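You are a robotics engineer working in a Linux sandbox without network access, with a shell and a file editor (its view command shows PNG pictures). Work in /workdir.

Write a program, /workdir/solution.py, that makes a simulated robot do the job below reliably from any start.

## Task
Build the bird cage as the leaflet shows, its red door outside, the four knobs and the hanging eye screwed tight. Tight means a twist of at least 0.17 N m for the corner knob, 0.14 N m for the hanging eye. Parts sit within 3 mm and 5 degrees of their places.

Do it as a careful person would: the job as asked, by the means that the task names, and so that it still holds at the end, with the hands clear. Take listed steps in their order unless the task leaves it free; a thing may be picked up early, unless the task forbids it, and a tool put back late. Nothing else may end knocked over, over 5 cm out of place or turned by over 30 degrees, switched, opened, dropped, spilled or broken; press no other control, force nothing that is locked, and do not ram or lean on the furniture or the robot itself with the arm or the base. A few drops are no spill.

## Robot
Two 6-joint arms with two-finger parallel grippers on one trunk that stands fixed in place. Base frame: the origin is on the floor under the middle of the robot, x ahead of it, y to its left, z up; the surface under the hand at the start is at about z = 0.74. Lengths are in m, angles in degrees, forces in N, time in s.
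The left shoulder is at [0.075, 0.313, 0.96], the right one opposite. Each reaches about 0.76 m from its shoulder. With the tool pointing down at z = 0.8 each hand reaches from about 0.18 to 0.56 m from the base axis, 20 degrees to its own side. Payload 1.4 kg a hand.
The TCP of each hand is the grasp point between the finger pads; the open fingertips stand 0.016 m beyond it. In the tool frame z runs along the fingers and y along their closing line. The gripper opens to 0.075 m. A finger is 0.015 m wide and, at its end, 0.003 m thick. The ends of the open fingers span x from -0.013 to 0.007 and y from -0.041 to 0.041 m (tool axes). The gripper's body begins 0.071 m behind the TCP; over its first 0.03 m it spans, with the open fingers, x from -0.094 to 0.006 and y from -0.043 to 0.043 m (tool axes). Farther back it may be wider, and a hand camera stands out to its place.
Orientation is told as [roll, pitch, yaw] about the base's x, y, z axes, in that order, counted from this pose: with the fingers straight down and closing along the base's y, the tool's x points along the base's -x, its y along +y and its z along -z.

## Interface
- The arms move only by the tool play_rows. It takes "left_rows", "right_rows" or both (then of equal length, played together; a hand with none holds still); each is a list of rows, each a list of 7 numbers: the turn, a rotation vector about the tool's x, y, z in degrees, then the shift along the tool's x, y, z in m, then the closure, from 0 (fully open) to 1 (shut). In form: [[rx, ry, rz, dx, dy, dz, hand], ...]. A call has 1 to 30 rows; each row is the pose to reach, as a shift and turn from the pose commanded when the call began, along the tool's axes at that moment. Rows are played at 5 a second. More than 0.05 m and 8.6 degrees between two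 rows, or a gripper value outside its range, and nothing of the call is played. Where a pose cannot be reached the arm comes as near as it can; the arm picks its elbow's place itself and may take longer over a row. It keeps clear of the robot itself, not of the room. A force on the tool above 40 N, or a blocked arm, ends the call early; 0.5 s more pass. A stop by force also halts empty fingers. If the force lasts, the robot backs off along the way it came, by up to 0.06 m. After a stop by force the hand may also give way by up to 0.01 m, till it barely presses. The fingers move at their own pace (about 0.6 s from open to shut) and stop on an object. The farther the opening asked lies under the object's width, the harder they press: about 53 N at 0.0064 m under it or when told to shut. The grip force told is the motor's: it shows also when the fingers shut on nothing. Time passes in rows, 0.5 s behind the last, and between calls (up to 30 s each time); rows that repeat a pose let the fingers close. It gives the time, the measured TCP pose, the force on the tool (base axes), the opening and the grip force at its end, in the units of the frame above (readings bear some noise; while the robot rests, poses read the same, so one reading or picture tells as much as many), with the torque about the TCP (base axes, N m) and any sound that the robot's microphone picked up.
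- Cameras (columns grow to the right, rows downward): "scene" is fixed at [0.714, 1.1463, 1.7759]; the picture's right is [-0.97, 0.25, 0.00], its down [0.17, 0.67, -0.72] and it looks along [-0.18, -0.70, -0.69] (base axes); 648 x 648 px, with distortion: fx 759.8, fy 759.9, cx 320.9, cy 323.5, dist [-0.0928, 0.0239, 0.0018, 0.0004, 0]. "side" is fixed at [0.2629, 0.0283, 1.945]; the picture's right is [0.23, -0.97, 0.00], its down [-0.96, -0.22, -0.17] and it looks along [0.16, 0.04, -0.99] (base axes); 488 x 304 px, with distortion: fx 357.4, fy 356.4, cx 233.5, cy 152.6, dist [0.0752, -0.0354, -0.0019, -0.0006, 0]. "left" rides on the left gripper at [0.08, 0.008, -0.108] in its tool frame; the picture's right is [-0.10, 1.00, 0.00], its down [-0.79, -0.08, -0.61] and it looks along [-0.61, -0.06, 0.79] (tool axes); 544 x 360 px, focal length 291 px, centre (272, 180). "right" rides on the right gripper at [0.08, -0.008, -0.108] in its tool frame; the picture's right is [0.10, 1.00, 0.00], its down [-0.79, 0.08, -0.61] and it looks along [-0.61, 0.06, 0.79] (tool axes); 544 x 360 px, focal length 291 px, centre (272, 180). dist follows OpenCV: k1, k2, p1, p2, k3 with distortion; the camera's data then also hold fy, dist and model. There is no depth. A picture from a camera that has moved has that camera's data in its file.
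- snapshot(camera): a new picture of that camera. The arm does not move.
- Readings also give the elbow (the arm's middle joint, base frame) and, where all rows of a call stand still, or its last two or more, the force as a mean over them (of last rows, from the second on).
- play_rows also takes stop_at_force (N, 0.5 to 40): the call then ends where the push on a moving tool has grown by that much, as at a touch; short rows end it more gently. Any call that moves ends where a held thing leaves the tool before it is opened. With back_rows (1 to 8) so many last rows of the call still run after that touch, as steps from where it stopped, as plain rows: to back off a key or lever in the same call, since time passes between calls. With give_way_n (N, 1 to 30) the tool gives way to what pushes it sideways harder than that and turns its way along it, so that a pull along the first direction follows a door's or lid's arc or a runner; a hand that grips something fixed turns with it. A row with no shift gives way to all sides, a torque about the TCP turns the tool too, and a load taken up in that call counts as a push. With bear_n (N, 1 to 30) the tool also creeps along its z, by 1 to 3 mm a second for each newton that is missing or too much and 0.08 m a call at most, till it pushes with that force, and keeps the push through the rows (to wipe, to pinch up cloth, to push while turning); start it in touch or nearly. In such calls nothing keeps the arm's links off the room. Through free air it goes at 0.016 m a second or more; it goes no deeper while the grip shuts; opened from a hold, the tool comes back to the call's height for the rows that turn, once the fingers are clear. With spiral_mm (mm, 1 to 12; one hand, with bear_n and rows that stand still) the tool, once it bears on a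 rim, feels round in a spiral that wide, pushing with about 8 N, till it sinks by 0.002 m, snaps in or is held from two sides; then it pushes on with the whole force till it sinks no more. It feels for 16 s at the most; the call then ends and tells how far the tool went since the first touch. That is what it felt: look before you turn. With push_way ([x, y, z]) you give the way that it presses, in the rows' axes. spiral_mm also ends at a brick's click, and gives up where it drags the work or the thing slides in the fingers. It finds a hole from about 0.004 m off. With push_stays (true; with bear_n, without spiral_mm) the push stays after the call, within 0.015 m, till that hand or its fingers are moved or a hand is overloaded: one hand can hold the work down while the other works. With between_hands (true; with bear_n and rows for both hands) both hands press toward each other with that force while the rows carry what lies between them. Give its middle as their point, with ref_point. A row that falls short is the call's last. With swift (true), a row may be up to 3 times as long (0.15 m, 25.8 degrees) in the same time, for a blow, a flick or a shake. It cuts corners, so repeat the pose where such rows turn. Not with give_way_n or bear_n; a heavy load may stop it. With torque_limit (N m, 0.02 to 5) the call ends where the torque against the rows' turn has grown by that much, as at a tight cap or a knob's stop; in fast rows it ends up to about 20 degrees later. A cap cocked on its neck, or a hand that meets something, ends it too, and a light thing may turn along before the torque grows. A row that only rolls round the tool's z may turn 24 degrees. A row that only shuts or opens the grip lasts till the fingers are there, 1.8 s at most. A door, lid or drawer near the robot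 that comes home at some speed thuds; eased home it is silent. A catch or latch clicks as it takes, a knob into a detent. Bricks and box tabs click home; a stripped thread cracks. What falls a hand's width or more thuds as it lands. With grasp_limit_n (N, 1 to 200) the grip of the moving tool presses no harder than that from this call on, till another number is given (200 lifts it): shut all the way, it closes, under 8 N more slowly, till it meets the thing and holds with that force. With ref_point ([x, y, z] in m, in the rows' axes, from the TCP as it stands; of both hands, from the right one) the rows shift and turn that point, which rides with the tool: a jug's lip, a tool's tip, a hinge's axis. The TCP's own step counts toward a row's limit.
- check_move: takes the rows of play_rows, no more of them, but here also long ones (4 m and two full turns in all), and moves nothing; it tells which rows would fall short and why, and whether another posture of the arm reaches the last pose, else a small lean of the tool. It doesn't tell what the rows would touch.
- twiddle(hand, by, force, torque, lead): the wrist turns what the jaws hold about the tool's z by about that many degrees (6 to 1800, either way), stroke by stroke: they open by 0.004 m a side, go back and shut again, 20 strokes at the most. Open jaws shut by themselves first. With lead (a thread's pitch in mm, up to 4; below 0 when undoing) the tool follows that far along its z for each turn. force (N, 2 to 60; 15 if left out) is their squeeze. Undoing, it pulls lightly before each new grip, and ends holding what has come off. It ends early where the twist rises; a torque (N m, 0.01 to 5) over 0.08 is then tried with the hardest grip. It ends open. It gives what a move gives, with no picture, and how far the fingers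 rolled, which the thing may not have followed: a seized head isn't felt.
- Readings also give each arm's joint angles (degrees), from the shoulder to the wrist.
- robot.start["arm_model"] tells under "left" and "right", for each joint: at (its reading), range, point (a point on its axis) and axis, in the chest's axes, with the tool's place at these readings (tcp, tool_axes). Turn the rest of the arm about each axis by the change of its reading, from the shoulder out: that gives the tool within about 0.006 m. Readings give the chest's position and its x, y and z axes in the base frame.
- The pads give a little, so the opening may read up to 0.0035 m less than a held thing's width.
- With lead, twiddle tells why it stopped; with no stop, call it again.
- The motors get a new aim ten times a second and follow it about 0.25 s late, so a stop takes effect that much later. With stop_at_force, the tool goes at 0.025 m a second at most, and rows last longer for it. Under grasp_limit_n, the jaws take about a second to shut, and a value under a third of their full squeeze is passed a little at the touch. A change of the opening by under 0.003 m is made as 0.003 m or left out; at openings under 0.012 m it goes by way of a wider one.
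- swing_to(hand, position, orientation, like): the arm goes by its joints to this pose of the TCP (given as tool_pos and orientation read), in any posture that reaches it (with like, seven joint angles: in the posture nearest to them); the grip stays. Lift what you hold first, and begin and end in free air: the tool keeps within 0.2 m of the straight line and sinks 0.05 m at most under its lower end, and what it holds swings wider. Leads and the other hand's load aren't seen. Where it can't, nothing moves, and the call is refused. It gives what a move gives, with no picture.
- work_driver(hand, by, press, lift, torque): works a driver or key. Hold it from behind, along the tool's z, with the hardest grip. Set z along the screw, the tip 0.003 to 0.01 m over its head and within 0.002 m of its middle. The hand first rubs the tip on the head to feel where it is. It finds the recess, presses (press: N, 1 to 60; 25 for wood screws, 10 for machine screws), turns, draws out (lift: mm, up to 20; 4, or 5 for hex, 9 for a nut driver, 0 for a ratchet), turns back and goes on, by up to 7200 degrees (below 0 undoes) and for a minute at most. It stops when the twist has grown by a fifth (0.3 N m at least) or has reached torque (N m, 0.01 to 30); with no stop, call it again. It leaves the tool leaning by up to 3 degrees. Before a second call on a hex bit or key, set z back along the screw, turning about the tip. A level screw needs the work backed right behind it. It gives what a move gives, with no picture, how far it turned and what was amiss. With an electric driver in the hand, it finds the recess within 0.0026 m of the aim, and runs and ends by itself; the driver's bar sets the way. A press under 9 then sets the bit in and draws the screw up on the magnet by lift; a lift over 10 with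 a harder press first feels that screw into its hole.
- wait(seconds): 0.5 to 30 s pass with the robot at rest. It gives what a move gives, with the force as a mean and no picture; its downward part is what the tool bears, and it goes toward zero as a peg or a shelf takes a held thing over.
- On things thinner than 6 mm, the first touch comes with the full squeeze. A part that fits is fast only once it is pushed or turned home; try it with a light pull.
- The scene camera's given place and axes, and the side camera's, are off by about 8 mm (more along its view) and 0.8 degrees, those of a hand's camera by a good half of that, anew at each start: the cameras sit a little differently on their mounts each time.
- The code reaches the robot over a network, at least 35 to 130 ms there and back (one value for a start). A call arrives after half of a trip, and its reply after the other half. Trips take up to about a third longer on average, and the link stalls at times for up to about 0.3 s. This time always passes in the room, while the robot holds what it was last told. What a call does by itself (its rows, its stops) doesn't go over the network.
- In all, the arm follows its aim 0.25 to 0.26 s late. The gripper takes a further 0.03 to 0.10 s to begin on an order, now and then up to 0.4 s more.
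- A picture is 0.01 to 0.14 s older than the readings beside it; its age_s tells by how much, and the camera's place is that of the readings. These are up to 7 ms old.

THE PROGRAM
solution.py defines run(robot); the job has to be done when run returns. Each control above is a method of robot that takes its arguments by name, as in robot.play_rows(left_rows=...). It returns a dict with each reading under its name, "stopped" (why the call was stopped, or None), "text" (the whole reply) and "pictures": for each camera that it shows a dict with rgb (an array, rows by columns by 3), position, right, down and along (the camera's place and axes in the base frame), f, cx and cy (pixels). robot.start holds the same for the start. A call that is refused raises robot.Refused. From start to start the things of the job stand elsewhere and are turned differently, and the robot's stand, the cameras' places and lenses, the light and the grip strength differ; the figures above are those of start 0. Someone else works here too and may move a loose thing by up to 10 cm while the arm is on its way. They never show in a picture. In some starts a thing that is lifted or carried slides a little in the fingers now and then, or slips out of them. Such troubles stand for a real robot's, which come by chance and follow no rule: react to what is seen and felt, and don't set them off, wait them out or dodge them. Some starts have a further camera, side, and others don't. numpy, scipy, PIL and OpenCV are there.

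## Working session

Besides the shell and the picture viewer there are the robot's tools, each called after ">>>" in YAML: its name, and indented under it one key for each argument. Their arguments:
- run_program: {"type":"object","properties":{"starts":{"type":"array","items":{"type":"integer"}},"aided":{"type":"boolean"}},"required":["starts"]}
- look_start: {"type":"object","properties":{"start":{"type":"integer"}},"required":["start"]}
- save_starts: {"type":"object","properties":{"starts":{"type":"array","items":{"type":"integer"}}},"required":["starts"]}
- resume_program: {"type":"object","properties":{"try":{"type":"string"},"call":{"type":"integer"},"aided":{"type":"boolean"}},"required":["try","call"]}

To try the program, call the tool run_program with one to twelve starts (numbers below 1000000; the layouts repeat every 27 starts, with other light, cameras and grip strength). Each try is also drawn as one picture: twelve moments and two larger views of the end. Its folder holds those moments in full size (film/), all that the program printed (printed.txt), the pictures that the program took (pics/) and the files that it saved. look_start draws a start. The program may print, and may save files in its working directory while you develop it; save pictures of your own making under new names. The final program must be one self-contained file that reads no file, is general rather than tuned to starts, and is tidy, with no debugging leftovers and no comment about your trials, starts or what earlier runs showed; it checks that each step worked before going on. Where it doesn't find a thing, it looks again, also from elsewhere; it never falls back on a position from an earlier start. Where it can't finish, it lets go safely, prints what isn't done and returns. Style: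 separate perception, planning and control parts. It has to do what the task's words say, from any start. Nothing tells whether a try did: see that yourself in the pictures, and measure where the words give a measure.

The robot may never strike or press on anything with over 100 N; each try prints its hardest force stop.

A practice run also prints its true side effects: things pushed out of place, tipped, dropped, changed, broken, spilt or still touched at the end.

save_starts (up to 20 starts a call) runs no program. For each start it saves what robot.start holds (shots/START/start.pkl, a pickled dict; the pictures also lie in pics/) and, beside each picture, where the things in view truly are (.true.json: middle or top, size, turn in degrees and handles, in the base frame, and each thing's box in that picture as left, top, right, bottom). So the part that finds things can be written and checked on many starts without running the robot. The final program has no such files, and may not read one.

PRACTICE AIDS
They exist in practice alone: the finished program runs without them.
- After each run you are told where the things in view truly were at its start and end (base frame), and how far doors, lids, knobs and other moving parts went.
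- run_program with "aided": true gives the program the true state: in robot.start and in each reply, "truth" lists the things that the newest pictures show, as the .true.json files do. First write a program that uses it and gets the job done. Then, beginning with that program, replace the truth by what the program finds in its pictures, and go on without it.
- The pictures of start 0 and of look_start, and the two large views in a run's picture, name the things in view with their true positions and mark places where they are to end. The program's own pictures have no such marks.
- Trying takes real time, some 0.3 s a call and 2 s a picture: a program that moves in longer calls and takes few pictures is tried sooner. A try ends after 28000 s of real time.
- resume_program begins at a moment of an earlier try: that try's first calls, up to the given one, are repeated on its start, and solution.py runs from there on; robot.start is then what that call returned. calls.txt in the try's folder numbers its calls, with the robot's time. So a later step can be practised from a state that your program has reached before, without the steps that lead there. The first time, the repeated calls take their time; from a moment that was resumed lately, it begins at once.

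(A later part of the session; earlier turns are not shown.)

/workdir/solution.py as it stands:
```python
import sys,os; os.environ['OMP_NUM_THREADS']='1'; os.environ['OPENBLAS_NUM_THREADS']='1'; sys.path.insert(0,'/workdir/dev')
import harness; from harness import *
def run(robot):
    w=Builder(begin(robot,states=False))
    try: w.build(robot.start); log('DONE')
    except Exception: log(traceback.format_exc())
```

```bash
cd /workdir; cat src/e_kit.py
```

```text
# ---------------------------------------------------------------------------- geometry: the kit

PAIR = (-1, 1)
QUADRANTS = tuple(itertools.product(PAIR, PAIR))


def base_shape():
    shape = Shape().box((-115, 115), (-85, 85), (2.5, 15), WOOD, bevel=2.5).box((-105, 105), (-75, 75), (0, 2.5), WOOD, edges=False)
    for k in PAIR:
        shape.box((-89.7, 89.7), (60 * k, 80.2 * k), (15, 23.4), WOOD, bevel=1.5)
        shape.box((89.7 * k, 110 * k), (-59.7, 59.7), (15, 23.4), WOOD, bevel=1.5)
    for k, j in QUADRANTS:
        shape.tube((100 * k, 70 * j, 15), (100 * k, 70 * j, 196), 2.1, BRASS, rims=False)
    return shape


def tray_shape():
    shape = Shape().box((-85.8, 85.8), (-55.8, 55.8), (0, 4.5), GREEN)
    for k in PAIR:
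        shape.box((-89, 89), (55.8 * k, 59 * k), (0, 16.4), GREEN).box((85.8 * k, 89 * k), (-55.8, 55.8), (0, 16.4), GREEN)
        shape.tube((28 * k, 22 * k, 4.5), (28 * k, 22 * k, 26), 9.7, GREEN, 6.6)
        shape.tube((60 * k, -31 * k, 4.5), (60 * k, -31 * k, 11.1), 20.1, GREEN, 16.9)
    return shape


def cup_shape():
    return Shape().tube((0, 0, 0), (0, 0, 30), 16, YELLOW, 13.7).tube((0, 0, 0), (0, 0, 2), 13.7, YELLOW, edges=False)


def perch_shape():
    return Shape().tube((0, 0, 0), (0, 0, 73), 5, CANE).tube((-30, 0, 73), (30, 0, 73), 6, CANE)


def post_shape():
    shape = Shape().box((-6.5, 6.5), (-6.5, 6.5), (0, 160), DARK)
    for k, j in QUADRANTS:
        shape.box((3.3 * k, 10 * k), (3.3 * j, 10 * j), (0, 160), DARK, bevel=1.5)
    return shape


def bar_places(count):
    return (np.arange(count) - (count - 1) / 2) * 12.06


def panel_shape(half, bars, gateway=0.0):
    shape, inner = Shape(), half - 8.3
    for k in PAIR:
        shape.box((inner * k, half * k), (-3, 3), (0, 151.4), WOOD)
    for z in ((0, 11.3), (74.5, 79.7), (138, 151.4)):
        shape.box((-inner, inner), (-3, 3), z, WOOD)
    for x in bar_places(bars):
        shape.tube((x, 0, 79.7 if abs(x) < gateway else 11.3), (x, 0, 138), 1.3, CANE, rims=False, edges=False)
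    return shape


def doorway_shape():
    shape = panel_shape(93, 13, 30).box((-27.2, 27.2), (-11.3, -3), (1, 11.2), WOOD)
    for k in PAIR:
        shape.box((22.3 * k, 30.7 * k), (-3, 3), (11.3, 74.5), WOOD)
        shape.box((27.2 * k, 32 * k), (-8.9, -3), (1, 61), WOOD).box((22 * k, 32 * k), (-11.3, -8.9), (1, 61), WOOD)
    return shape


def door_shape():
    shape = Shape().box((-19, 19), (-2.1, 2.1), (0, 8.2), RED).box((-19, 19), (-2.1, 2.1), (50, 66), RED)
    for k in PAIR:
        shape.box((19 * k, 26 * k), (-2.1, 2.1), (0, 66), RED)
    for x in (-9.5, 0, 9.5):
        shape.tube((x, 0, 8.2), (x, 0, 50), 1.3, CANE, rims=False)
    return shape.box((-6.8, 6.8), (-22, -2.1), (52, 65), RED)


def roof_shape():
    shape = Shape().box((-51.3, 51.3), (-7.5, 7.5), (36.6, 53), WOOD).tube((0, 0, 53), (0, 0, 63), 2.1, BRASS, rims=False)
    for k in PAIR:
        shape.box((-115, 115), (58 * k, 85 * k), (0, 7.3), WOOD).box((88 * k, 115 * k), (-58, 58), (0, 7.3), WOOD)
        for share in np.linspace(-1, 1, 13):
            shape.tube((81 * share, 60 * k, 7), (48 * share, 6 * k, 38), 1.4, CANE, rims=False, edges=False)
        for share in np.linspace(-1, 1, 8):
            shape.tube((90 * k, 48 * share, 7), (50 * k, 5 * share, 38), 1.4, CANE, rims=False, edges=False)
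    for k, j in QUADRANTS:
        shape.tube((100 * k, 70 * j, 7.3), (100 * k, 70 * j, 7.35), 3.1, HOLE)
    return shape


def knob_shape():
    shape = Shape().tube((0, 0, 0), (0, 0, 15.2), 12, DARK).tube((0, 0, 15.2), (0, 0, 17.7), 9, DARK, edges=False)
    return shape.tube((0, 0, 17.7), (0, 0, 24), 4.5, DARK, edges=False).ball((0, 0, 24.5), 5.6, DARK)


def eye_shape():
    shape = Shape().tube((0, 0, 0), (0, 0, 9.5), 10, BRASS).tube((0, 0, 9.5), (0, 0, 12.5), 6.5, BRASS, edges=False)
    angles = np.arange(17) * math.pi / 8
    ring = np.stack([14.3 * np.sin(angles), 0 * angles, 28.3 + 14.3 * np.cos(angles)], 1)
    for a, b in zip(ring, ring[1:]):
        shape.tube(a, b, 2.1, BRASS, rims=False)
    return shape


def rack_shape():
    """The rack, seen from the long panel's slot."""
    shape = Shape().box((-290.6, 30), (-110.3, 185.8), (0, 8), PINE)
    for (x, half), (k, j) in itertools.product(((0, 93), (-60, 93), (-120, 63), (-180, 63)), QUADRANTS):
        shape.box((x + 3.7 * j, x + 10.5 * j), ((half - 9.5) * k, (half + 2) * k), (8, 48), PINE)
    for x in (-120, -200):
        shape.tube((x, 148, 8), (x, 148, 24.3), 12.2, PINE, 6.4)
    for y in (85, 28.3, -28.3, -85):
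        shape.tube((-250, y, 8), (-250, y, 48), 2, BRASS, edges=False)
    for y in (124.5, 157.7):
        shape.box((-11, 5), (y - 5, y + 5), (8, 26), PINE, edges=False)
    return shape


def table_shape():
    return Shape().box((-350, 350), (-600, 600), (-25, 0), TABLE)


def leaflet_shape():
    return Shape().box((0, 306), (-211, 211), (-1, 0), PAPER, rot_y(-60 * DEG))


def pinch(centre, across, width, cost=0.0, force=53, gaps=(30, 12), flat=True, depths=(0, 5, 10)):
    """A place to hold a part (mm): where the pads meet it, their closing line, the gaps to come in with, how far beyond the TCP."""
    return np.array(centre, float) * MM, unit(across), width * MM, cost, force, np.array(gaps) * MM, flat, np.array(depths) * MM


def around(count):
    return [(math.cos(a), math.sin(a), 0) for a in np.arange(count) * math.pi / count]


def panel_pinches(half, bars):
    rails = [pinch((x, 0, 144), EY, 6, abs(x) / 60, gaps=(24, 14)) for x in np.linspace(12 - half, half - 12, 7)]
    stiles = [pinch(((half - 5) * k, 0, z), EY, 6, 1.5, gaps=(24, 14)) for k in PAIR for z in (130, 77)]
    span = 3 if bars % 2 else 4
    return rails + stiles + [pinch((0, 0, z), EX, 12.06 * (span - 1) + 2.6, 2.0, 30, (5,), False) for z in (122, 104)]


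class Grasp:
    """The tool's pose in a part's frame, with the pinch that it makes."""

    def __init__(self, tool, hold, opening, cost):
        self.tool, self.opening, self.cost = tool, min(opening, FULL_OPENING), cost
        self.centre, self.across, self.width, _, self.force, _, self.flat, *_ = self.hold = hold

    def fills(self, opening):
        """Whether the part is between fingers that are shut to this opening."""
        return max(self.width - 0.0045, self.width / 4) < opening < self.width + 0.003


Hold = collections.namedtuple("Hold", "hand grasp")


class Kind:
    """A sort of part: its shape, its symmetry, the ways it can lie, the ways to hold it and the strokes to screw it by."""

    def __init__(self, shape, folds=1, ups=(EZ,), stands=0, pinches=(), swings=()):
        self.shape, self.pinches, self.swings = shape.done(), pinches, swings
        self.twins = [pose(R=rot_z(2 * math.pi * k / folds)) for k in range(folds)]
        self.middle = (shape.lo + shape.hi) / 2
        self.radius = np.linalg.norm(shape.hi - shape.lo) / 2
        self.points, self.normals, self.materials, self.area = shape.skin(1500, np.random.default_rng(0))
        self.rests = [self.resting(align(up, EZ)) for up in ups]
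        self.stands = self.rests[:stands]

    def resting(self, R):
        """The pose in which the part, turned by R, lies on the plane z = 0 with its middle over the origin."""
        return pose(-(R @ self.middle) * (1, 1, 0) - (self.points @ R[2]).min() * EZ, R)

    def balls(self):
        return self.shape.cover(min(0.015, self.radius / 2.5))

    def grasps(self):
        """Every pinch from every side from which the hand gets at it without touching the part."""
        hand, found = Kinematics("left"), []
        for hold in self.pinches:
            centre, across, width, cost, _, gaps, _, depths = hold
            palm = hand.balls[hand.link == 6]
            balls = np.vstack([hand.fingers(width + gaps[-1]), hand.fingers(width + 0.004), palm + (0, 0, 0, 0.004),
                               palm * (1, -1, 1, 1) + (0, 0, 0, 0.004)])
            for angle, flip, depth in itertools.product(np.arange(24) * 15 * DEG, PAIR, depths):
                tool = pose(centre, align(EY, across * flip) @ rot_y(angle)) @ pose(-depth * EZ)
                if (self.shape.distance(apply(tool, balls[:, :3])) > balls[:, 3]).all():
                    found += [Grasp(tool, hold, width + slack, cost + 30 * abs(depth - 0.003) + 25 * (gaps[0] - slack))
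                              for slack in gaps]
        return found

    def nearest_twin(self, T, other):
        """Of the poses that look the same as T, the one that is turned least from another."""
        return max((T @ twin for twin in self.twins), key=lambda U: np.trace(U[:3, :3].T @ other[:3, :3]))


FLAT = (EY, -EY)
KINDS = {
    "table": Kind(table_shape()),
    "leaflet": Kind(leaflet_shape()),
    "rack": Kind(rack_shape()),
    "base": Kind(base_shape(), 2, stands=1, pinches=[
        pinch((100 * k, 70 * j, z), across, 4.2, flat=False, gaps=(26,), depths=(2,))
        for k, j in QUADRANTS for z in (70, 110, 150) for across in around(8)]),
    "tray": Kind(tray_shape(), 2, stands=1, pinches=[
        pinch((28 * k, 22 * k, 19), across, 19.4, flat=False, gaps=(22,)) for k in PAIR for across in around(12)]),
    "cup": Kind(cup_shape(), 24, (EZ, EX), 1, [pinch((0, 0, 21), across, 32, 0, 18, (26, 12), False)
                                                   for across in around(12)]),
    "perch": Kind(perch_shape(), 2, (EZ, *FLAT), pinches=[
        pinch((0, 0, 73), EY, 12, gaps=(24, 12)), pinch((0, 0, 73), EX, 60, 0.3, gaps=(15,))] + [
        pinch((0, 0, 52), across, 10, 0.6, flat=False, gaps=(24, 12)) for across in around(6)]),
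    "post": Kind(post_shape(), 4, (EZ, EX), pinches=[
        pinch((0, 0, z), across, 20, abs(z - 125) / 100, gaps=(26, 14)) for z in (80, 105, 125, 145) for across in (EX, EY)] + [
        pinch((0, 0, z), (1, k, 0), 28.3, 0.5 + abs(z - 125) / 100, flat=False, gaps=(22, 12)) for z in (80, 105, 125, 145) for k in PAIR]),
    "short": Kind(panel_shape(63, 8), 2, (EZ, EY), pinches=panel_pinches(63, 8)),
    "long": Kind(panel_shape(93, 13), 2, (EZ, EY), pinches=panel_pinches(93, 13)),
    "doorway": Kind(doorway_shape(), 1, (EZ, EY, (0, -1, 0.1)), pinches=panel_pinches(93, 13)),
    "door": Kind(door_shape(), 1, ((0, math.sin(69 * DEG), math.cos(69 * DEG)), -EY), 1, [
        pinch((0, -14, 59), EX, 14, gaps=(22, 12))] + [pinch((0, 0, z), EX, 52, 0.4, 35, (20, 12)) for z in (14, 33, 56)] + [
        pinch((x, 0, z), EY, 4, 0.8, gaps=(20,)) for x, z in ((0, 5), (-21, 33), (21, 33), (-18, 58), (18, 58))]),
    "roof": Kind(roof_shape(), 2, stands=1, pinches=[pinch((x, 0, 47), EY, 15, abs(x) / 60, gaps=(20,)) for x in (-24, 0, 24)] + [
        pinch((0, 0, 60.5), across, 4.8, 2.0, flat=False, gaps=(20,)) for across in around(6)]),
    "knob": Kind(knob_shape(), 24, (EZ, EX), 2, [
        pinch((0, 0, 9), across, 23.6, flat=False, gaps=(22, 13, 7), depths=(7, 10.5)) for across in around(12)], range(30, 181, 10)),
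    "eye": Kind(eye_shape(), 2, (EZ, (0, 1, -0.2)), 2, [
        pinch((0, 0, 28.3), EY, 4.2, gaps=(42, 22), depths=(0,)),
        pinch((0, 0, 28.3), EX, 32.8, 1.5, flat=False, gaps=(22, 12), depths=(0, 5))] + [
        pinch((0, 0, 5), across, 20, 0.3, flat=False, gaps=(22, 13, 7), depths=(7, 10.5)) for across in around(12)], (90, 180)),
}


def slot(x, y, z, yaw=0):
    return flat_pose(x * MM, y * MM, yaw * DEG, z * MM)


# Where the rack keeps its parts.
SLOTS = {"long": slot(0, 0, 8, -90), "doorway": slot(-60, 0, 8, -90), "short 1": slot(-180, 0, 8, -90), "short 2": slot(-120, 0, 8, -90),
         "perch 1": slot(-200, 148, 8, -90), "perch 2": slot(-120, 148, 8, -90), "post 1": slot(-250, -85, 8),
         "post 2": slot(-250, -28.3, 8), "post 3": slot(-250, 28.3, 8), "post 4": slot(-250, 85, 8)}
TABLE_FROM_RACK = slot(5, -265, 0)
SHELF = [slot(-150, 0, 51, yaw) @ pose(R=rot_x(-90 * DEG)) @ pose(-0.075 * EZ) for yaw in (0, 180)]
FULL_RACK = Kind(functools.reduce(lambda shape, name: shape.include(KINDS[name.split()[0]].shape, SLOTS[name]), SLOTS, rack_shape()))
# Where the parts belong: in the base's frame, with the doorway on its -y side; the door in the doorway's frame.
SEATS = {"tray": [slot(0, 0, 15)], "cup": [slot(60 * k, -31 * k, 19) for k in PAIR],
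         "perch": [slot(28 * k, 22 * k, 19, 90) for k in PAIR], "post": [slot(100 * k, 70 * j, 15) for k, j in QUADRANTS],
         "short": [slot(100 * k, 0, 23, 90) for k in PAIR], "long": [slot(0, 70, 23)], "doorway": [slot(0, -70, 23)],
         "door": [slot(0, -5.9, 11.2)], "roof": [slot(0, 0, 175)], "eye": [slot(0, 0, 228)],
         "knob": [slot(100 * k, 70 * j, 182.3) for k, j in QUADRANTS]}
# A part's way into its seat: the heights above it where its guide and its thread begin, and the side that it comes from.
Way = collections.namedtuple("Way", "mouth thread aside", defaults=(0.0, np.zeros(3)))
WAYS = {"tray": Way(0.0084), "cup": Way(0.0071), "perch": Way(0.022), "post": Way(0.181), "short": Way(0.152), "long": Way(0.152),
        "doorway": Way(0.152), "door": Way(0.0498, aside=-0.015 * EY), "roof": Way(0.021), "knob": Way(0.0137, 0.0065),
        "eye": Way(0.010, 0.006)}
TWISTS, PITCH = {"knob": 0.17, "eye": 0.14}, 0.001
CAGE, CAGE_YAW = Shape().box((-115, 115), (-85, 85), (0, 215), WOOD).done(), -110 * DEG
# The table's block with the walls behind it, in the table's frame; the robot's stand; all that may stand on the table.
SURROUNDS = (Shape().box((-350, 350), (-600, 600), (-700, -25), TABLE).box((350, 450), (-900, 900), (-700, 900), TABLE)
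             .box((-900, 450), (-700, -600), (-700, 900), TABLE).done())
STAND = (Shape().box((-130, 153), (-460, 460), (0, 852), BLACK).tube((-50, 0, 0), (-50, 0, 1900), 50, BLACK)
         .tube((60, 300, 0), (60, 300, 895), 50, BLACK).tube((60, -300, 0), (60, -300, 895), 50, BLACK).done())
UNSEEN = Shape().box((240, 1000), (-900, 900), (0, 945), TABLE).box((700, 1000), (-900, 900), (0, 1030), TABLE).done()
```

```bash
cd /workdir; cat src/c_arm.py; cat dev/L dev/S dev/ed.py dev/env.py dev/xfull.py; sed -n 1,40p dev/ov.py
```

```text
# ---------------------------------------------------------------------------- geometry: the arms

LIMITS = np.array([[-148, 173], [-88, 118], [2, 175], [-88, 88], [2, 178], [-118, 118]]) * DEG
UPPER_ARM, FOREARM, WRIST_LINK = 0.264, np.array([-0.06, 0, 0.245]), 0.0741
WRIST_TO_TCP = np.array([0.044, 0, 0.1663])
TOOL_DOWN = np.diag([-1.0, 1.0, -1.0])
FULL_OPENING = 0.075
# A finger's profile in mm: z, x of the straight edge, x of the flared edge, thickness, pad's setback.
FINGER = np.array([
    (13.8, 6.6, -5.4, 2.5, 0.2), (10.8, 6.5, -7.7, 3.3, 0.15), (5.8, 6.4, -12.4, 4.2, 0.15), (-2.2, 6.4, -19.8, 5.65, 0.35),
    (-12.2, 6.5, -28.2, 7.4, 0.9), (-22.2, 6.7, -37.1, 11.4, 1.5), (-32.2, 6.7, -44.8, 15.55, 1.8),
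    (-44.2, 6.8, -53.5, 20.6, 1.9), (-56.0, 6.8, -88.0, 24.0, 1.9)])
# The links' masses: link, centre of mass, kg.
MASSES = ((1, (0, 0, 0.13), 0.6), (2, (-0.05, 0, 0.12), 0.6), (3, (0, 0, 0.04), 0.35), (5, (0, 0, 0), 0.35),
          (6, (-0.04, 0, -0.11), 0.7))


def tool_axes(pitch, yaw, roll=0.0):
    """The tool leaning by pitch from straight down toward the heading yaw, rolled about its fingers."""
    return rot_z(yaw) @ rot_y(-pitch) @ TOOL_DOWN @ rot_z(roll)


def turns(axis, angles):
    """Rotation matrices about a coordinate axis, one for each angle."""
    R, i, j = np.zeros((len(angles), 3, 3)), (axis + 1) % 3, (axis + 2) % 3
    R[:, axis, axis], R[:, i, i], R[:, j, j] = 1, np.cos(angles), np.cos(angles)
    R[:, j, i], R[:, i, j] = np.sin(angles), -np.sin(angles)
    return R


def chain(a, b, radius, count):
    return [(*p, radius) for p in np.linspace(a, b, count)]


class Kinematics:
    """One arm's joints, and its links as balls."""

    def __init__(self, hand):
        self.side = 1 if hand == "left" else -1
        self.foot = pose((0.06, 0.3 * self.side, 0.96))
        self.mount = pose((0.0797, 0.0077 * self.side, -0.1085), Rotation.from_matrix([
            (-0.0975 * self.side, -0.787, -0.6092), (0.9952, -0.077 * self.side, -0.0597 * self.side),
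            (0, -0.6121, 0.7907)]).as_matrix())
        body = [(x, y, -84, 20) for x in (-77, -44, -11) for y in (-27, 0, 27)] + [(-44, 0, z, 31) for z in (-118, -145, -172)]
        body += [(-82, 0, -110, 16), (88, 8 * self.side, -118, 19)] + chain((-8, 0, -121), (70, 7 * self.side, -119), 7, 8)
        links = [(1, chain((0, 0, 60), (0, 0, 264), 47, 5)), (2, chain((-45, 0, 30), (-60, 0, 215), 38, 6)),
                 (3, [(0, -12, 0, 36), (0, 12, 0, 36), (-52, 0, 30, 26), (-60, 0, 72, 36)]), (6, body)]
        self.link = np.concatenate([np.full(len(balls), link) for link, balls in links])
        self.balls = np.vstack([balls for _, balls in links]) * MM
        finger = []
        for z in (12.8, 9.5, 5.8, 1.5, -4, -11, -20, -31, -44, -57):
            front, back, thick = (np.interp(-z, -FINGER[:, 0], FINGER[:, k]) for k in (1, 2, 3))
            count = int((front - back) / max(thick, 5)) + 1
            finger += chain((front - thick / 2, thick / 2, z), (back + thick / 2, thick / 2, z), thick / 2, count)
        self.finger = np.array(finger + [(-6, 12, -72, 13), (-44, 12, -72, 13), (-80, 12, -72, 13)]) * MM

    def frames(self, q):
        """For rows of joint angles, the axes and origins of the six links and the tool."""
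        q = np.atleast_2d(q)
        R = [self.foot[:3, :3] @ turns(2, -self.side * q[:, 0])]
        p = [np.tile(self.foot[:3, 3], (len(q), 1))]
        for k, offset in ((1, (0.02, 0, 0)), (2, (0, 0, UPPER_ARM)), (3, FOREARM)):
            p.append(p[-1] + R[-1] @ offset)
            R.append(R[-1] @ turns(1, q[:, k]))
        p += [p[-1] + R[-1][:, :, 2] * WRIST_LINK] * 2
        R.append(R[-1] @ turns(0, -self.side * q[:, 4]))
        R.append(R[-1] @ turns(1, q[:, 5]))
        R.append(R[-1] @ rot_x(self.side * math.pi / 2))
        p.append(p[-1] + R[-1] @ WRIST_TO_TCP)
        return np.stack(R, 1), np.stack(p, 1)

    def forward(self, q):
        """The tool's pose for joint angles, or a stack of poses for rows of them."""
        R, p = self.frames(q)
        T = np.tile(np.eye(4), (len(R), 1, 1))
        T[:, :3, :3], T[:, :3, 3] = R[:, 6], p[:, 6]
        return T if np.ndim(q) == 2 else T[0]

    def axes(self, R):
        return np.stack([-self.side * R[:, 0, :, 2], R[:, 1, :, 1], R[:, 2, :, 1], R[:, 3, :, 1],
                         -self.side * R[:, 4, :, 0], R[:, 5, :, 1]], 1)

    def jacobian(self, q):
        """The tool's shift and turn for each joint's turn."""
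        R, p = self.frames(q)
        axes = self.axes(R)[0]
        return np.vstack([np.cross(axes, p[0, 6] - p[0, :6]).T, axes.T])

    def weight(self, q):
        """The torque that the arm's own weight puts on each joint."""
        R, p = self.frames(q)
        axes, torque = self.axes(R), np.zeros((len(R), 6))
        for link, centre, mass in MASSES:
            arms = (p[:, link] + R[:, link] @ centre)[:, None] - p[:, :6]
            torque += (axes * np.cross(arms, -9.8 * mass * EZ)).sum(2) * (np.arange(6) <= link)
        return torque.reshape(np.shape(q))

    def inverse(self, T):
        """Joint angles for a pose of the tool or a stack of them; nan where the arm is too short."""
        stack = inv(self.foot) @ T.reshape(-1, 4, 4)
        wrist = stack[:, :3, 3] - stack[:, :3, :3] @ WRIST_TO_TCP
        heading = np.arctan2(wrist[:, 1], wrist[:, 0])
        R = turns(2, -heading) @ stack[:, :3, :3]
        sway = np.arccos(np.clip(-self.side * R[:, 1, 2], -1, 1))
        lean = wrap(np.arctan2(R[:, 0, 2], R[:, 2, 2]) - 2.2) + 2.2
        rest = turns(0, self.side * sway) @ turns(1, -lean) @ R @ rot_x(-self.side * math.pi / 2)
        out = np.hypot(wrist[:, 0], wrist[:, 1]) - 0.02 - WRIST_LINK * np.sin(lean)
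        up, fore = wrist[:, 2] - WRIST_LINK * np.cos(lean), np.linalg.norm(FOREARM)
        cos = (out ** 2 + up ** 2 - UPPER_ARM ** 2 - fore ** 2) / (2 * UPPER_ARM * fore)
        bend = np.where(np.abs(cos) <= 1, np.arccos(np.clip(cos, -1, 1)), np.nan)
        shoulder = np.arctan2(out, up) - np.arctan2(fore * np.sin(bend), UPPER_ARM + fore * np.cos(bend))
        elbow = bend + math.atan2(-FOREARM[0], FOREARM[2])
        q = np.stack([-self.side * heading, shoulder, elbow, lean - shoulder - elbow, sway,
                      np.arctan2(rest[:, 0, 2], rest[:, 0, 0])], 1)
        return q.reshape(T.shape[:-2] + (6,))

    def fingers(self, opening):
        one = self.finger + (0, opening / 2, 0, 0)
        return np.vstack([one, one * (1, -1, 1, 1)])

    def body(self, q, opening, extra=np.zeros((0, 4))):
        """The centres and radii of the balls of the links, the fingers and extra balls on the tool."""
        R, p = self.frames(q)
        balls = np.vstack([self.balls, self.fingers(opening), extra])
        link = np.concatenate([self.link, np.full(len(balls) - len(self.link), 6)])
        centres = np.empty((len(R), len(balls), 3))
        for k in (1, 2, 3, 6):
            centres[:, link == k] = balls[link == k, :3] @ R[:, k].transpose(0, 2, 1) + p[:, k, None]
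        return centres, balls[:, 3]


def joint_room(q):
    """How far joint angles are from their stops and from a stretched elbow or wrist; negative when out of reach."""
    room = np.minimum(q - LIMITS[:, 0], LIMITS[:, 1] - q).min(-1)
    straight = np.minimum(q[..., 2] - 22 * DEG, 75 * DEG - np.abs(q[..., 4] - math.pi / 2)) / 2
    return np.nan_to_num(np.minimum(room, straight), nan=-1.0)

#!/bin/bash
# log of a run without the see lines
d=$(ls -d /workdir/runs/${1}* | tail -1); grep -v '^    see' $d/log.txt | cut -c1-${2:-200}
#!/bin/bash
# short summary of runs
for d in /workdir/runs/${1}*; do echo "== $(basename $d)"; grep -E 'CHECKPOINT [^o]|TROUBLE|STOPPED|REFUSED|NOTE|DONE|Error|^cage\.|found' $d/log.txt | sed -E 's/CHECKPOINT //; s/TROUBLE/!!/' | sed -E "s/ [0-9]+s [0-9]+r//; s/the //g" | cut -c1-${2:-90} | tr '\n' ';' | cut -c1-${3:-3000}; echo; done
def sub(f,a,b):
    f='/workdir/src/'+f.replace('.py','')+'.py'; s=open(f).read(); assert s.count(a)==1,(f,a,s.count(a)); open(f,'w').write(s.replace(a,b))
def between(f,a,b,new):
    """replaces from a up to (not including) b"""
    f='/workdir/src/'+f.replace('.py','')+'.py'; s=open(f).read(); assert s.count(a)==1,(f,a,s.count(a)); i=s.index(a); j=s.index(b,i+len(a)) if b else len(s); open(f,'w').write(s[:i]+new+s[j:])
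import os
os.environ['OMP_NUM_THREADS']='1';os.environ['OPENBLAS_NUM_THREADS']='1'
import glob,pickle,json,time,sys
_s=''.join(open(f).read() for f in sorted(glob.glob('/workdir/src/*.py')))
if open('/workdir/dev/cage.py').read()!=_s: open(f'/tmp/c{os.getpid()}','w').write(_s); os.system(f'cp /tmp/c{os.getpid()} /workdir/dev/c{os.getpid()}; mv /workdir/dev/c{os.getpid()} /workdir/dev/cage.py')
import cage,harness
from harness import *
np.set_printoptions(precision=2,suppress=True,linewidth=200)
from mont import mont
def start_of(n): return pickle.load(open(f'/workdir/shots/{n}/start.pkl','rb'))
def reading_of(d,h):
    T=pose(d[h+'_tool_pos'],Rotation.from_euler('xyz',d[h+'_orientation'],degrees=True).as_matrix()@TOOL_DOWN)
    return Kinematics(h).inverse(T)
def world_of(d):
    w=World()
    for h in HANDS: w.tools[h].read(reading_of(d,h),d[h+'_opening']); w.tools[h].lash[:]=0
    return w
def truth(start):
    T={}
    for f in glob.glob(f'/workdir/shots/{start}/pics/*.true.json'):
        for t in json.load(open(f))['things']: T[(t['name'],tuple(t['centre']))]=t
    nm={'cage base':'base','cage floor insert':'tray','short cage panel':'short','long cage panel':'long','doorway cage panel':'doorway','corner post':'post','perch':'perch','seed cup':'cup','cage roof':'roof','cage door':'door'}
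    return [(nm[t['name']],t) for t in T.values()]
def ideal(rack=(.63,.33)):
    w=World()
    def put(n,T,par=None): t=w.things[n]; t.reset(par or w.room,T,ON_TABLE); t.known=True; return t
    r=put('rack',flat_pose(*rack,0)); put('table',pose((.0055,-.264,0)),r); put('leaflet',flat_pose(rack[0]+.13,rack[1]-.31,0))
    for n,T in SLOTS.items(): put(n,T,r)
    for t in w.tools.values(): t.arm.foot[:3,:3]=np.eye(3)
    w.put=put; P=Planner(w); P.surveyed=True
    return w,P
def run(robot):
    w=Builder(begin(robot,states=False))
    try: w.build(robot.start); log('DONE')
    except Exception: log(traceback.format_exc())
import sys,glob,cv2,numpy as np
# usage: ov.py run n1 n2 ... [cCOLS] [sSCALE]
run=glob.glob(f'/workdir/runs/{sys.argv[1]}*')[0]; cols=2; sc=1; ims=[]
for a in sys.argv[2:]:
    if a[0]=='c': cols=int(a[1:]); continue
    if a[0]=='s': sc=float(a[1:]); continue
    crop=None
    if ':' in a: a,c=a.split(':'); crop=[int(v) for v in c.split(',')]
    raw=a[0]=='r'; a=a.lstrip('r')
    for f in sorted(glob.glob(f'{run}/ov/{int(a):04d}_*'+('.png' if raw else '.jpg'))):
        im=cv2.imread(f)
        if raw: im=(255*(im/255.)**.6).astype("uint8")
        if crop: im=im[crop[1]:crop[3],crop[0]:crop[2]]
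        elif im.shape[0]==360: im=im[:290]
        im=cv2.resize(im,None,fx=sc,fy=sc,interpolation=cv2.INTER_CUBIC); cv2.putText(im,f.split('/')[-1][:-4],(3,12),0,.45,(0,0,255),1); ims.append(im)
h=max(i.shape[0] for i in ims); w=max(i.shape[1] for i in ims); cols=min(cols,len(ims)); rows=-(-len(ims)//cols)
o=np.zeros((rows*h,cols*w,3),'uint8')
for k,i in enumerate(ims): o[k//cols*h:k//cols*h+i.shape[0],k%cols*w:k%cols*w+i.shape[1]]=i
cv2.imwrite('/workdir/tmp/a.png',o)
```

```bash
cd /workdir/dev; ./L 036_start27 150 | tail -22; grep -n -A14 "^#72[4-6] " ../runs/036_start27/trace.txt | cut -c1-330 | head -50
```

```text
  File "/workdir/dev/cage.py", line 2264, in go
    self.rig.travel(hand, corners)
    ~~~~~~~~~~~~~~~^^^^^^^^^^^^^^^
  File "/workdir/dev/cage.py", line 2192, in travel
    self.move(hand, self.rows(hand, corners, 0.036))
    ~~~~~~~~~^^^^^^^^^^^^^^^^^^^^^^^^^^^^^^^^^^^^^^^
  File "/workdir/dev/cage.py", line 2182, in move
    stopped = self.follow({hand: q}, trim)
  File "/workdir/dev/cage.py", line 2154, in follow
    stopped = self.send(aims, ways, **options)
  File "/workdir/dev/cage.py", line 2129, in send
    reply = self.robot.play_rows(**options)
  File "/workdir/dev/harness.py", line 33, in call
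    try: r=getattr(s.r,name)(**k)
           ~~~~~~~~~~~~~~~~~^^^^^
           ~~~~~~~~~~~~^^
Refused: row 1 steps farther than a row can; nothing moved

9608:#724 play_rows {'right_rows': 14}
9609-clock: 1519.2
9610-left_tool_pos: [0.3398, -0.1646, 0.8283]
9611-left_orientation: [-23.5, 39.2, 166.6]
9612-left_contact_force: [-1.8, 5.5, 1.1]
9613-left_wrist_torque: [-0.05, -0.06, 0.02]
9614-left_opening: 0.0717
9615-left_grip_force: 0.1
9616-left_joint angles: [74.6, 74.9, 0.0, 37.1, 73.5, 134.4, -108.1]
9617-left_elbow: [0.1332, 0.0352, 1.0289]
9618-right_tool_pos: [0.2976, -0.265, 1.1008]
9619-right_orientation: [-0.7, -42.0, 15.9]
9620-right_contact_force: [1.2, 0.3, 1.6]
9621-right_wrist_torque: [0.0, -0.1, 0.06]
9622-right_opening: 0.0354
--
9629:#725 play_rows {'grasp_limit_n': 200, 'left_rows': 2}
9630-clock: 1536.0
9631-left_tool_pos: [0.3397, -0.1638, 0.825]
9632-left_orientation: [-23.5, 38.8, 166.5]
9633-left_contact_force: [-1.1, 0.1, -0.8]
9634-left_mean force: [-0.63, 0.83, 0.41]
9635-left_wrist_torque: [-0.03, -0.07, 0.04]
9636-left_opening: 0.0371
9637-left_grip_force: 0.0
9638-left_joint angles: [74.5, 75.0, 0.0, 37.5, 73.2, 134.1, -108.3]
9639-left_elbow: [0.1329, 0.035, 1.028]
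9640-right_tool_pos: [0.2973, -0.2651, 1.1003]
9641-right_orientation: [-0.6, -41.9, 15.9]
9642-right_contact_force: [0.7, 0.6, 0.5]
9643-right_mean force: [0.68, 0.0, 1.04]
--
9652:#726 play_rows {'left_rows': 30}
9653-clock: 1541.9
9654-left_tool_pos: [0.3921, -0.1575, 0.9341]
9655-left_orientation: [-1.6, 46.1, -171.4]
9656-left_contact_force: [-1.2, 2.0, -1.7]
9657-left_wrist_torque: [-0.02, -0.04, -0.03]
9658-left_opening: 0.0371
9659-left_grip_force: 0.0
9660-left_joint angles: [69.2, 61.9, 0.0, 40.5, 67.4, 135.2, -105.9]
9661-left_elbow: [0.1502, 0.0638, 1.0838]
9662-left hand out of reach, approached as far as the arm can: row 10 (row 10: the arm would meet the other arm; short by 0.005 m and 0.0 degrees)
9663-right_tool_pos: [0.2971, -0.2652, 1.1005]
9664-right_orientation: [-0.6, -41.9, 15.9]
9665-right_contact_force: [0.5, 1.2, 0.5]
9666-right_wrist_torque: [-0.01, -0.08, 0.02]
```

```bash
cd /workdir/runs; grep -h "out of reach" 03[3-6]*/trace.txt | cut -c1-260 | sort | uniq | head -30; cd ../dev; ./L 036_start27 150 | grep -B12 REFUSED | head -30; sed -n 9667,9675p ../runs/036_start27/trace.txt | cut -c1-250
```

```text
left hand out of reach, approached as far as the arm can: row 1 (row 1: the arm would meet the robot's body; short by 0.004 m and 0.0 degrees)
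left hand out of reach, approached as far as the arm can: row 1 (row 1: the arm would meet the robot's body; short by 0.009 m and 1.0 degrees)
left hand out of reach, approached as far as the arm can: row 10 (row 10: the arm would meet the other arm; short by 0.005 m and 0.0 degrees)
left hand out of reach, approached as far as the arm can: row 11 (row 11: the arm would meet the other arm; short by 0.004 m and 0.0 degrees)
left hand out of reach, approached as far as the arm can: row 3 (row 3: the arm would meet the robot's body; short by 0.006 m and 0.0 degrees)
[713]     left 0.52 ERR [-1.2 -0.3  0.6] tilt e0.5 t0 yaw e0.0 t1 true [  1.3  -0.6 218. ]
[714]    retry 3 leaflet 0.71 0.63
[714]     right 0.46 ERR [-1.1 -0.1  0.4] tilt e0.4 t0 yaw e0.0 t1 true [  1.3  -0.6 218. ]
[714]   seen [0.3 -0.9 11.9 | -0.2 -0.3 0.0]
[715] bottom [-1.6 -0.2 0.7 | -0.0 0.1 -0.1] [1.1, 0.5, 3.5]
[716]     left 0.58 ERR [-0.4  0.5  0.4] tilt e0.0 t0 yaw e0.0 t0 true [ -0.9  -0.3 207. ]
[717]     right 0.47 ERR [-0.5  0.6  0.1] tilt e0.1 t0 yaw e0.0 t0 true [ -0.9  -0.3 207. ]
[717]   seen [-1.5 0.3 0.6 | -0.0 0.1 0.0]
[721]   left [-1.6 0.3 0.2 | -0.0 -0.1 -0.1] ERR [-1.6  0.3  0.7] tilt e0.1 t0 yaw e-0.1 t0 true [  0.   0. 206.]
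[721] CHECKPOINT roof 1497s 997r
[724] route knob 3 2.6 l[0,0,9]p75>seat
[726] NOTE left hand out of reach, approached as far as the arm can row 10 (row 10: the arm would meet the other arm; short by 0.005 m and 0.0 degrees
[727] REFUSED play_rows row 1 steps farther than a row can; nothing moved
right_opening: 0.0354
right_grip_force: 0.1
right_joint angles: [5.4, -29.3, 0.0, 105.0, 62.9, 83.6, -7.8]
right_elbow: [-0.0489, -0.31, 1.19]
left joints allow a turn about the tool's z of: [10.0, -10.0]
chest position: [0.0, 0.0, 0.9602]
chest axes: [[1.0, 0.0, 0.0], [0.0, 1.0, 0.0], [0.0, 0.0, 1.0]]
```

```bash
cd /workdir/dev; ./S 036 80 5000
```

```text
== 036_start27
[53] survey;[82] knob 2;[97] knob 4;[108] found cup 2 [ 457.47 -357.5   755.  ] [ 371.33 -313.51  755.  ] 0;[108] !! there is no way to set tray aside;[108] !! there is no way to set tray aside;[108] !! there is no way to set tray aside;[108] !! there is no way to set tray aside;[123] roof;[156] tray;[180] base;[180] tray;[215] cup 1;[246] cup 2;[286] perch 1;[297] !! left arm finds no free path;[326] perch 2;[364] !! post 1 is not down in its seat;[399] !! post 1 is not down in its seat;[431] post 1;[457] post 2;[485] post 3;[511] post 4;[537] short 1;[564] short 2;[581] doorway;[606] long;[651] doorway;[692] door;[721] roof;[726] NOTE left hand out of reach, approached as far as arm can row 10 (row 10: ;[727] REFUSED play_rows row 1 steps farther than a row can; nothing moved;    try: w.build(robot.start); log('DONE');

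== 036_start28
[43] survey;[58] NOTE left hand out of reach, approached as far as arm can row 3 (row 3: arm;[59] knob 1;[59] !! there is no way to set knob 2 aside;[60] NOTE left hand out of reach, approached as far as arm can row 1 (row 1: arm;[60] !! there is no way to set knob 2 aside;[61] NOTE left hand out of reach, approached as far as arm can row 1 (row 1: arm;[77] knob 3;[92] knob 4;[92] !! there is no way to set tray aside;[93] !! there is no way to set tray aside;[108] roof;[142] tray;[167] base;[167] !! there is no way to set knob 2 aside;[167] !! there is no way to set knob 2 aside;[167] tray;[201] cup 1;[233] cup 2;[245] !! left arm finds no free path;[264] perch 1;[275] !! left arm finds no free path;[294] perch 2;[320] post 1;[345] post 2;[372] post 3;[398] post 4;[423] short 1;[450] short 2;[467] doorway;[491] long;[499] STOPPED stopped in row 6 (left hand): held thing left tool; commanded pose;[499] !! left arm was stopped: stopped in row 6 (left hand): held thing left too;[557] found doorway [ 593.73 -147.76  754.64] [479.21 379.36 822.96] 84;[557] !! there is no way to bring doorway to its place;[557] !! there is no way to set doorway aside;[557] !! there is no way to bring doorway to its place;[557] !! there is no way to set doorway aside;[557] !! there is no way to bring doorway to its place;[557] !! there is no way to set doorway aside;[557] !! there is no way to bring doorway to its place;[557] !! there is no way to set doorway aside;[557] !! there is no way to bring doorway to its place;[557] !! there is no way to set doorway aside;[557] !! there is no way to bring doorway to its place;    try: w.build(robot.start); log('DONE');cage.NoWay: there is no way to bring doorway to its place;

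== 036_start29
[45] survey;[105] knob 1;[135] knob 2;[152] knob 3;[168] knob 4;[192] base;[225] !! tray is not down in its seat;[252] tray;[288] cup 1;[319] cup 2;[331] !! left arm finds no free path;[350] perch 1;[376] perch 2;[403] post 1;[433] post 2;[461] post 3;[486] post 4;[514] short 1;[558] !! short 2 is not down in its seat;[591] short 2;[608] doorway;[619] NOTE left hand out of reach, approached as far as arm can row 11 (row 11: ;[633] long;[660] doorway;[701] door;[727] roof;[921] STOPPED stopped in row 9 (left hand): torque grew by amount asked; command;[933] knob 3;[1046] STOPPED stopped in row 20 (right hand): torque grew by amount asked; comm;[1083] knob 4;[1261] STOPPED stopped in row 7 (right hand): torque grew by amount asked; comma;[1270] knob 1;[1394] STOPPED stopped in row 8 (left hand): torque grew by amount asked; comman;[1400] knob 2;[1521] STOPPED stopped in row 8 (right hand): torque grew by amount asked; comma;[1530] STOPPED stopped in row 3 (right hand): held thing left tool; commanded po;[1568] STOPPED stopped in row 3 (right hand): held thing left tool; commanded po;[1600] STOPPED stopped in row 3 (right hand): held thing left tool; commanded po;[1618] STOPPED stopped in row 7 (right hand): torque grew by amount asked; comma;[1628] STOPPED stopped in row 3 (right hand): held thing left tool; commanded po;[1661] STOPPED stopped in row 3 (right hand): held thing left tool; commanded po;[1693] STOPPED stopped in row 3 (right hand): held thing left tool; commanded po;[1726] STOPPED stopped in row 3 (right hand): held thing left tool; commanded po;[1762] STOPPED stopped in row 3 (right hand): held thing left tool; commanded po;[1795] STOPPED stopped in row 3 (right hand): held thing left tool; commanded po;[1827] STOPPED stopped in row 3 (right hand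): held thing left tool; commanded po;[1861] STOPPED stopped in row 3 (right hand): held thing left tool; commanded po;[1882] REFUSED play_rows row 1 steps farther than a row can; nothing moved;    try: w.build(robot.start); log('DONE');

== 036_start30
[46] survey;[63] knob 1;[63] !! there is no way to set knob 2 aside;[63] !! there is no way to set knob 2 aside;[80] knob 3;[102] base;[118] knob 2;[153] tray;[186] cup 1;[220] cup 2;[249] perch 1;[277] perch 2;[305] post 1;[332] post 2;[361] post 3;[387] post 4;[412] short 1;[458] short 2;[475] doorway;[500] long;[537] doorway;[577] door;[605] roof;[609] !! knob 4 is not as it was thought to be;[631] !! cage is not where it was;[645] STOPPED stopped in row 24 (right hand): force on tool passed its limit at ;[645] !! right arm was stopped: stopped in row 24 (right hand): force on tool pa;[661] found base [401.67  30.65 838.  ] [396.51   0.34 837.87] 0;[825] STOPPED stopped in row 5 (left hand): torque grew by amount asked; command;[836] knob 4;[845] !! left arm finds no free path;[846] !! left arm finds no free path;[847] !! left arm finds no free path;[848] !! left arm finds no free path;[849] !! left arm finds no free path;[850] !! left arm finds no free path;[851] !! left arm finds no free path;    try: w.build(robot.start); log('DONE');cage.Trouble: left arm finds no free path;
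```

```bash
cd /workdir/runs; awk '/^#5[6-9] |^#6[0-2] /{p=1} /^#63 /{p=0} p' 036_start28/trace.txt | grep -E "^#|left_tool_pos|left_orient|reach|left_joint" | cut -c1-220; grep -h "^stopped" 036_start29/trace.txt 036_start28/trace.txt 036_start30/trace.txt| sort | uniq -c | cut -c1-300; cd ../dev; ./L 036_start28 150 | sed -n '/^\[43\]/,/^\[77\]/p' | tail -32
```

```text
#56 play_rows {'left_rows': 8}
left_tool_pos: [0.3047, -0.298, 0.7906]
left_orientation: [11.7, -55.9, -49.8]
left_joint angles: [74.6, 68.0, 0.0, 57.4, 4.7, 121.6, 16.0]
#57 play_rows {'grasp_limit_n': 200, 'left_rows': 2}
left_tool_pos: [0.3051, -0.2986, 0.7912]
left_orientation: [11.7, -56.0, -49.8]
left_joint angles: [74.6, 68.0, 0.0, 57.2, 4.7, 121.6, 16.0]
#58 play_rows {'left_rows': 6}
left_tool_pos: [0.2908, -0.2895, 0.7977]
left_orientation: [11.8, -55.5, -50.1]
left_joint angles: [75.7, 64.1, 0.0, 63.2, 3.6, 122.3, 16.9]
left hand out of reach, approached as far as the arm can: row 3 (row 3: the arm would meet the robot's body; short by 0.006 m and 0.0 degrees)
#59 snapshot {'camera': 'left'}
#60 play_rows {'left_rows': 8}
left_tool_pos: [0.2904, -0.2895, 0.7979]
left_orientation: [11.8, -55.5, -50.1]
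left_joint angles: [75.8, 64.0, 0.0, 63.3, 3.6, 122.3, 16.9]
left hand out of reach, approached as far as the arm can: row 1 (row 1: the arm would meet the robot's body; short by 0.004 m and 0.0 degrees)
#61 play_rows {'left_rows': 8}
left_tool_pos: [0.29, -0.2897, 0.7985]
left_orientation: [11.8, -55.6, -50.1]
left_joint angles: [75.8, 63.9, 0.0, 63.4, 3.6, 122.3, 16.9]
left hand out of reach, approached as far as the arm can: row 1 (row 1: the arm would meet the robot's body; short by 0.009 m and 1.0 degrees)
#62 swing_to {'hand': 'left', 'position': [0.29, -0.28969999999999996, 0.7985], 'orientation': [11.799999999999994, -55.599999999999994, -50.100000000000016]}
left_tool_pos: [0.2899, -0.2891, 0.7971]
left_orientation: [11.8, -55.6, -50.1]
left_joint angles: [75.8, 63.9, 0.0, 63.8, 3.2, 122.3, 16.8]
      1 stopped in row 20 (right hand): the torque grew by the amount asked; the commanded pose is now the measured one
      1 stopped in row 24 (right hand): the force on the tool passed its limit at 42 N (the readings are from after the stop); the commanded pose is now the measured one
     11 stopped in row 3 (right hand): the held thing left the tool; the commanded pose is now the measured one
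      1 stopped in row 5 (left hand): the torque grew by the amount asked; the commanded pose is now the measured one
      1 stopped in row 6 (left hand): the held thing left the tool; the commanded pose is now the measured one
      2 stopped in row 7 (right hand): the torque grew by the amount asked; the commanded pose is now the measured one
      1 stopped in row 8 (left hand): the torque grew by the amount asked; the commanded pose is now the measured one
      1 stopped in row 8 (right hand): the torque grew by the amount asked; the commanded pose is now the measured one
      1 stopped in row 9 (left hand): the torque grew by the amount asked; the commanded pose is now the measured one
[43]    score cup 2 29.6 [ 423. -268.  755.] 0
[43]    score knob 1 17.6 [339.  32. 752.] 90
[43]    score knob 2 13.7 [644.  11. 752.] 90
[43]    score knob 3 12.4 [389.  78. 752.] 90
[43]    score knob 4 11.7 [382. 177. 752.] 90
[43]    score eye 11.2 [ 388. -358.  747.] 101
[43] CHECKPOINT survey 138s 131r
[43] site [0.4  0.01] ['knob 1', 'knob 3', 'tray']
[43] route knob 1 3.6 l[0,0,9]p51>table
[51] at [1.4 -0.9 -2.8 | 0.2 -0.3 0.2] -0.4
[53]     left 0.48 TRUTH?
[53] hold [0.6 -0.2 0.0 | 0.1 0.0 -0.6]
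[55]     left 0.54 TRUTH?
[55] hold [0.0 -0.0 0.1 | -0.2 -0.4 -0.1]
[58] NOTE left hand out of reach, approached as far as the arm can row 3 (row 3: the arm would meet the robot's body; short by 0.006 m and 0.0 degrees
[59] CHECKPOINT knob 1 193s 160r
[59] route knob 2 inf NONE
[59] route knob 2 inf NONE
[59] TROUBLE there is no way to set the knob 2 aside
[60] NOTE left hand out of reach, approached as far as the arm can row 1 (row 1: the arm would meet the robot's body; short by 0.004 m and 0.0 degrees
[60] route knob 2 inf NONE
[60] route knob 2 inf NONE
[60] TROUBLE there is no way to set the knob 2 aside
[61] NOTE left hand out of reach, approached as far as the arm can row 1 (row 1: the arm would meet the robot's body; short by 0.009 m and 1.0 degrees
[61] route knob 3 2.5 l[0,0,9]p28>table
[61] ANCHOR left [0. 0. 0. 0. 0. 0.]
[69] at [-0.1 -0.7 0.3 | 0.3 0.2 0.4] -0.4
[71]     left 0.57 TRUTH?
[71] hold [0.7 -0.1 1.6 | 0.5 3.0 0.7]
[73]     left 0.68 TRUTH?
[73] hold [0.3 -0.1 -0.4 | 0.1 -0.5 0.2]
[77] CHECKPOINT knob 3 248s 207r
```

```bash
cd /workdir/dev; for s in 27 28 29 30; do grep CHECKPOINT ../runs/036_start$s/log.txt | grep -v over | awk '{printf "%s%s/%s ", $1,$(NF-1),$NF}' | tr ' ' '\n' | awk 'NR%4==1 || NR>20' | tr '\n' ' '; echo; done; ls -l --time-style=full-iso ../runs/036_start*/log.txt | awk '{print $7,$9}'; ls -l --time-style=full-iso ../solution.py | awk '{print $7}'; ./L 036_start29 170 | sed -n '/^\[727\] CHECK/,/^\[933\] CHECK/p' | grep -v "^\[[0-9]*\]      " | awk 'NR<8 || /stroke/' | awk 'NR<14 || NR%5==0 || NR>44'
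```

```text
[53]195s/136r [156]427s/266r [246]577s/356r [457]982s/644r [564]1182s/787r [692]1436s/945r [721]1497s/997r 
[43]138s/131r [108]299s/238r [201]485s/365r [320]715s/533r [423]898s/666r 
[45]143s/106r [168]452s/315r [319]719s/476r [433]958s/636r [591]1239s/844r [701]1454s/976r [727]1498s/1007r [933]1978s/1615r [1083]2383s/1996r [1270]2830s/2416r [1400]3200s/2780r 
[46]163s/150r [118]358s/278r [249]619s/455r [361]830s/603r [475]1051s/755r [605]1313s/928r [836]1888s/1718r 
20:06:40.201953440 ../runs/036_start27/log.txt
20:03:24.337946282 ../runs/036_start28/log.txt
20:51:34.190051903 ../runs/036_start29/log.txt
20:22:47.965988811 ../runs/036_start30/log.txt
19:46:25.596474537
[727] CHECKPOINT roof 1498s 1007r
[727] route knob 3 3.0 l[0,0,9]p30>seat
[734] at [0.5 -0.7 -0.7 | 0.1 0.4 0.0] 0.4
[736]     left 0.45 TRUTH?
[736] hold [-0.2 -0.1 -0.3 | 0.6 0.0 0.0]
[738]     left 0.51 TRUTH?
[738] hold [0.1 0.1 -0.1 | -0.5 -0.3 -0.0]
[759] strokes left 30 -130.0 59.99999999999999
[768]  stroke 0 24.5 59 0.07 [] [0.0 0.2 -0.2 | -0.0 -0.2 -0.0] [-1.2, 0.2, -0.3]
[772]  stroke 1 24.0 119 0.03 [] [-0.8 1.0 1.1 | 0.1 0.2 0.0] [3.7, -2.3, 1.9]
[777]  stroke 2 23.8 178 0.07 [] [0.3 0.4 -2.9 | 0.1 -0.1 -0.0] [3.5, -2.3, 1.7]
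[781]  stroke 3 24.5 238 0.12 [] [0.1 0.9 -1.5 | 0.2 -0.0 -0.0] [2.1, -2.4, 1.6]
[785]  stroke 4 24.2 297 0.11 [] [-0.4 0.9 0.9 | 0.1 -0.1 -0.0] [-1.0, -0.2, -1.0]
[794]  stroke 6 24.5 416 0.07 [] [-0.6 1.1 -1.4 | 0.6 0.2 0.0] [-1.5, -0.5, -0.1]
[815]  stroke 11 23.5 714 0.06 [] [0.6 0.7 -0.4 | 0.2 -0.3 -0.0] [1.1, -0.9, 0.3]
[836]  stroke 16 24.5 1011 0.1 [] [1.1 0.7 -2.7 | 0.3 0.1 0.0] [4.8, -2.2, 1.9]
[857]  stroke 21 24.0 1308 0.08 [] [-0.4 2.2 -2.3 | 0.3 0.2 0.0] [0.6, -1.4, -0.3]
[879]  stroke 26 24.2 1605 0.05 [] [-0.1 2.4 0.5 | 0.3 -0.0 -0.0] [1.3, -1.4, 1.7]
[900]  stroke 31 24.5 1901 0.08 [] [-0.2 2.7 -2.1 | 0.4 0.2 0.0] [4.2, -1.7, 1.0]
[930]  stroke 36 23.8 2197 0.33 [0.18 0.21 0.3  0.25 0.36 0.27 0.32 0.28 0.33] [1.6 1.6 -1.6 | -0.2 0.1 2.4] [-3.8, 0.4, -4.0]
```

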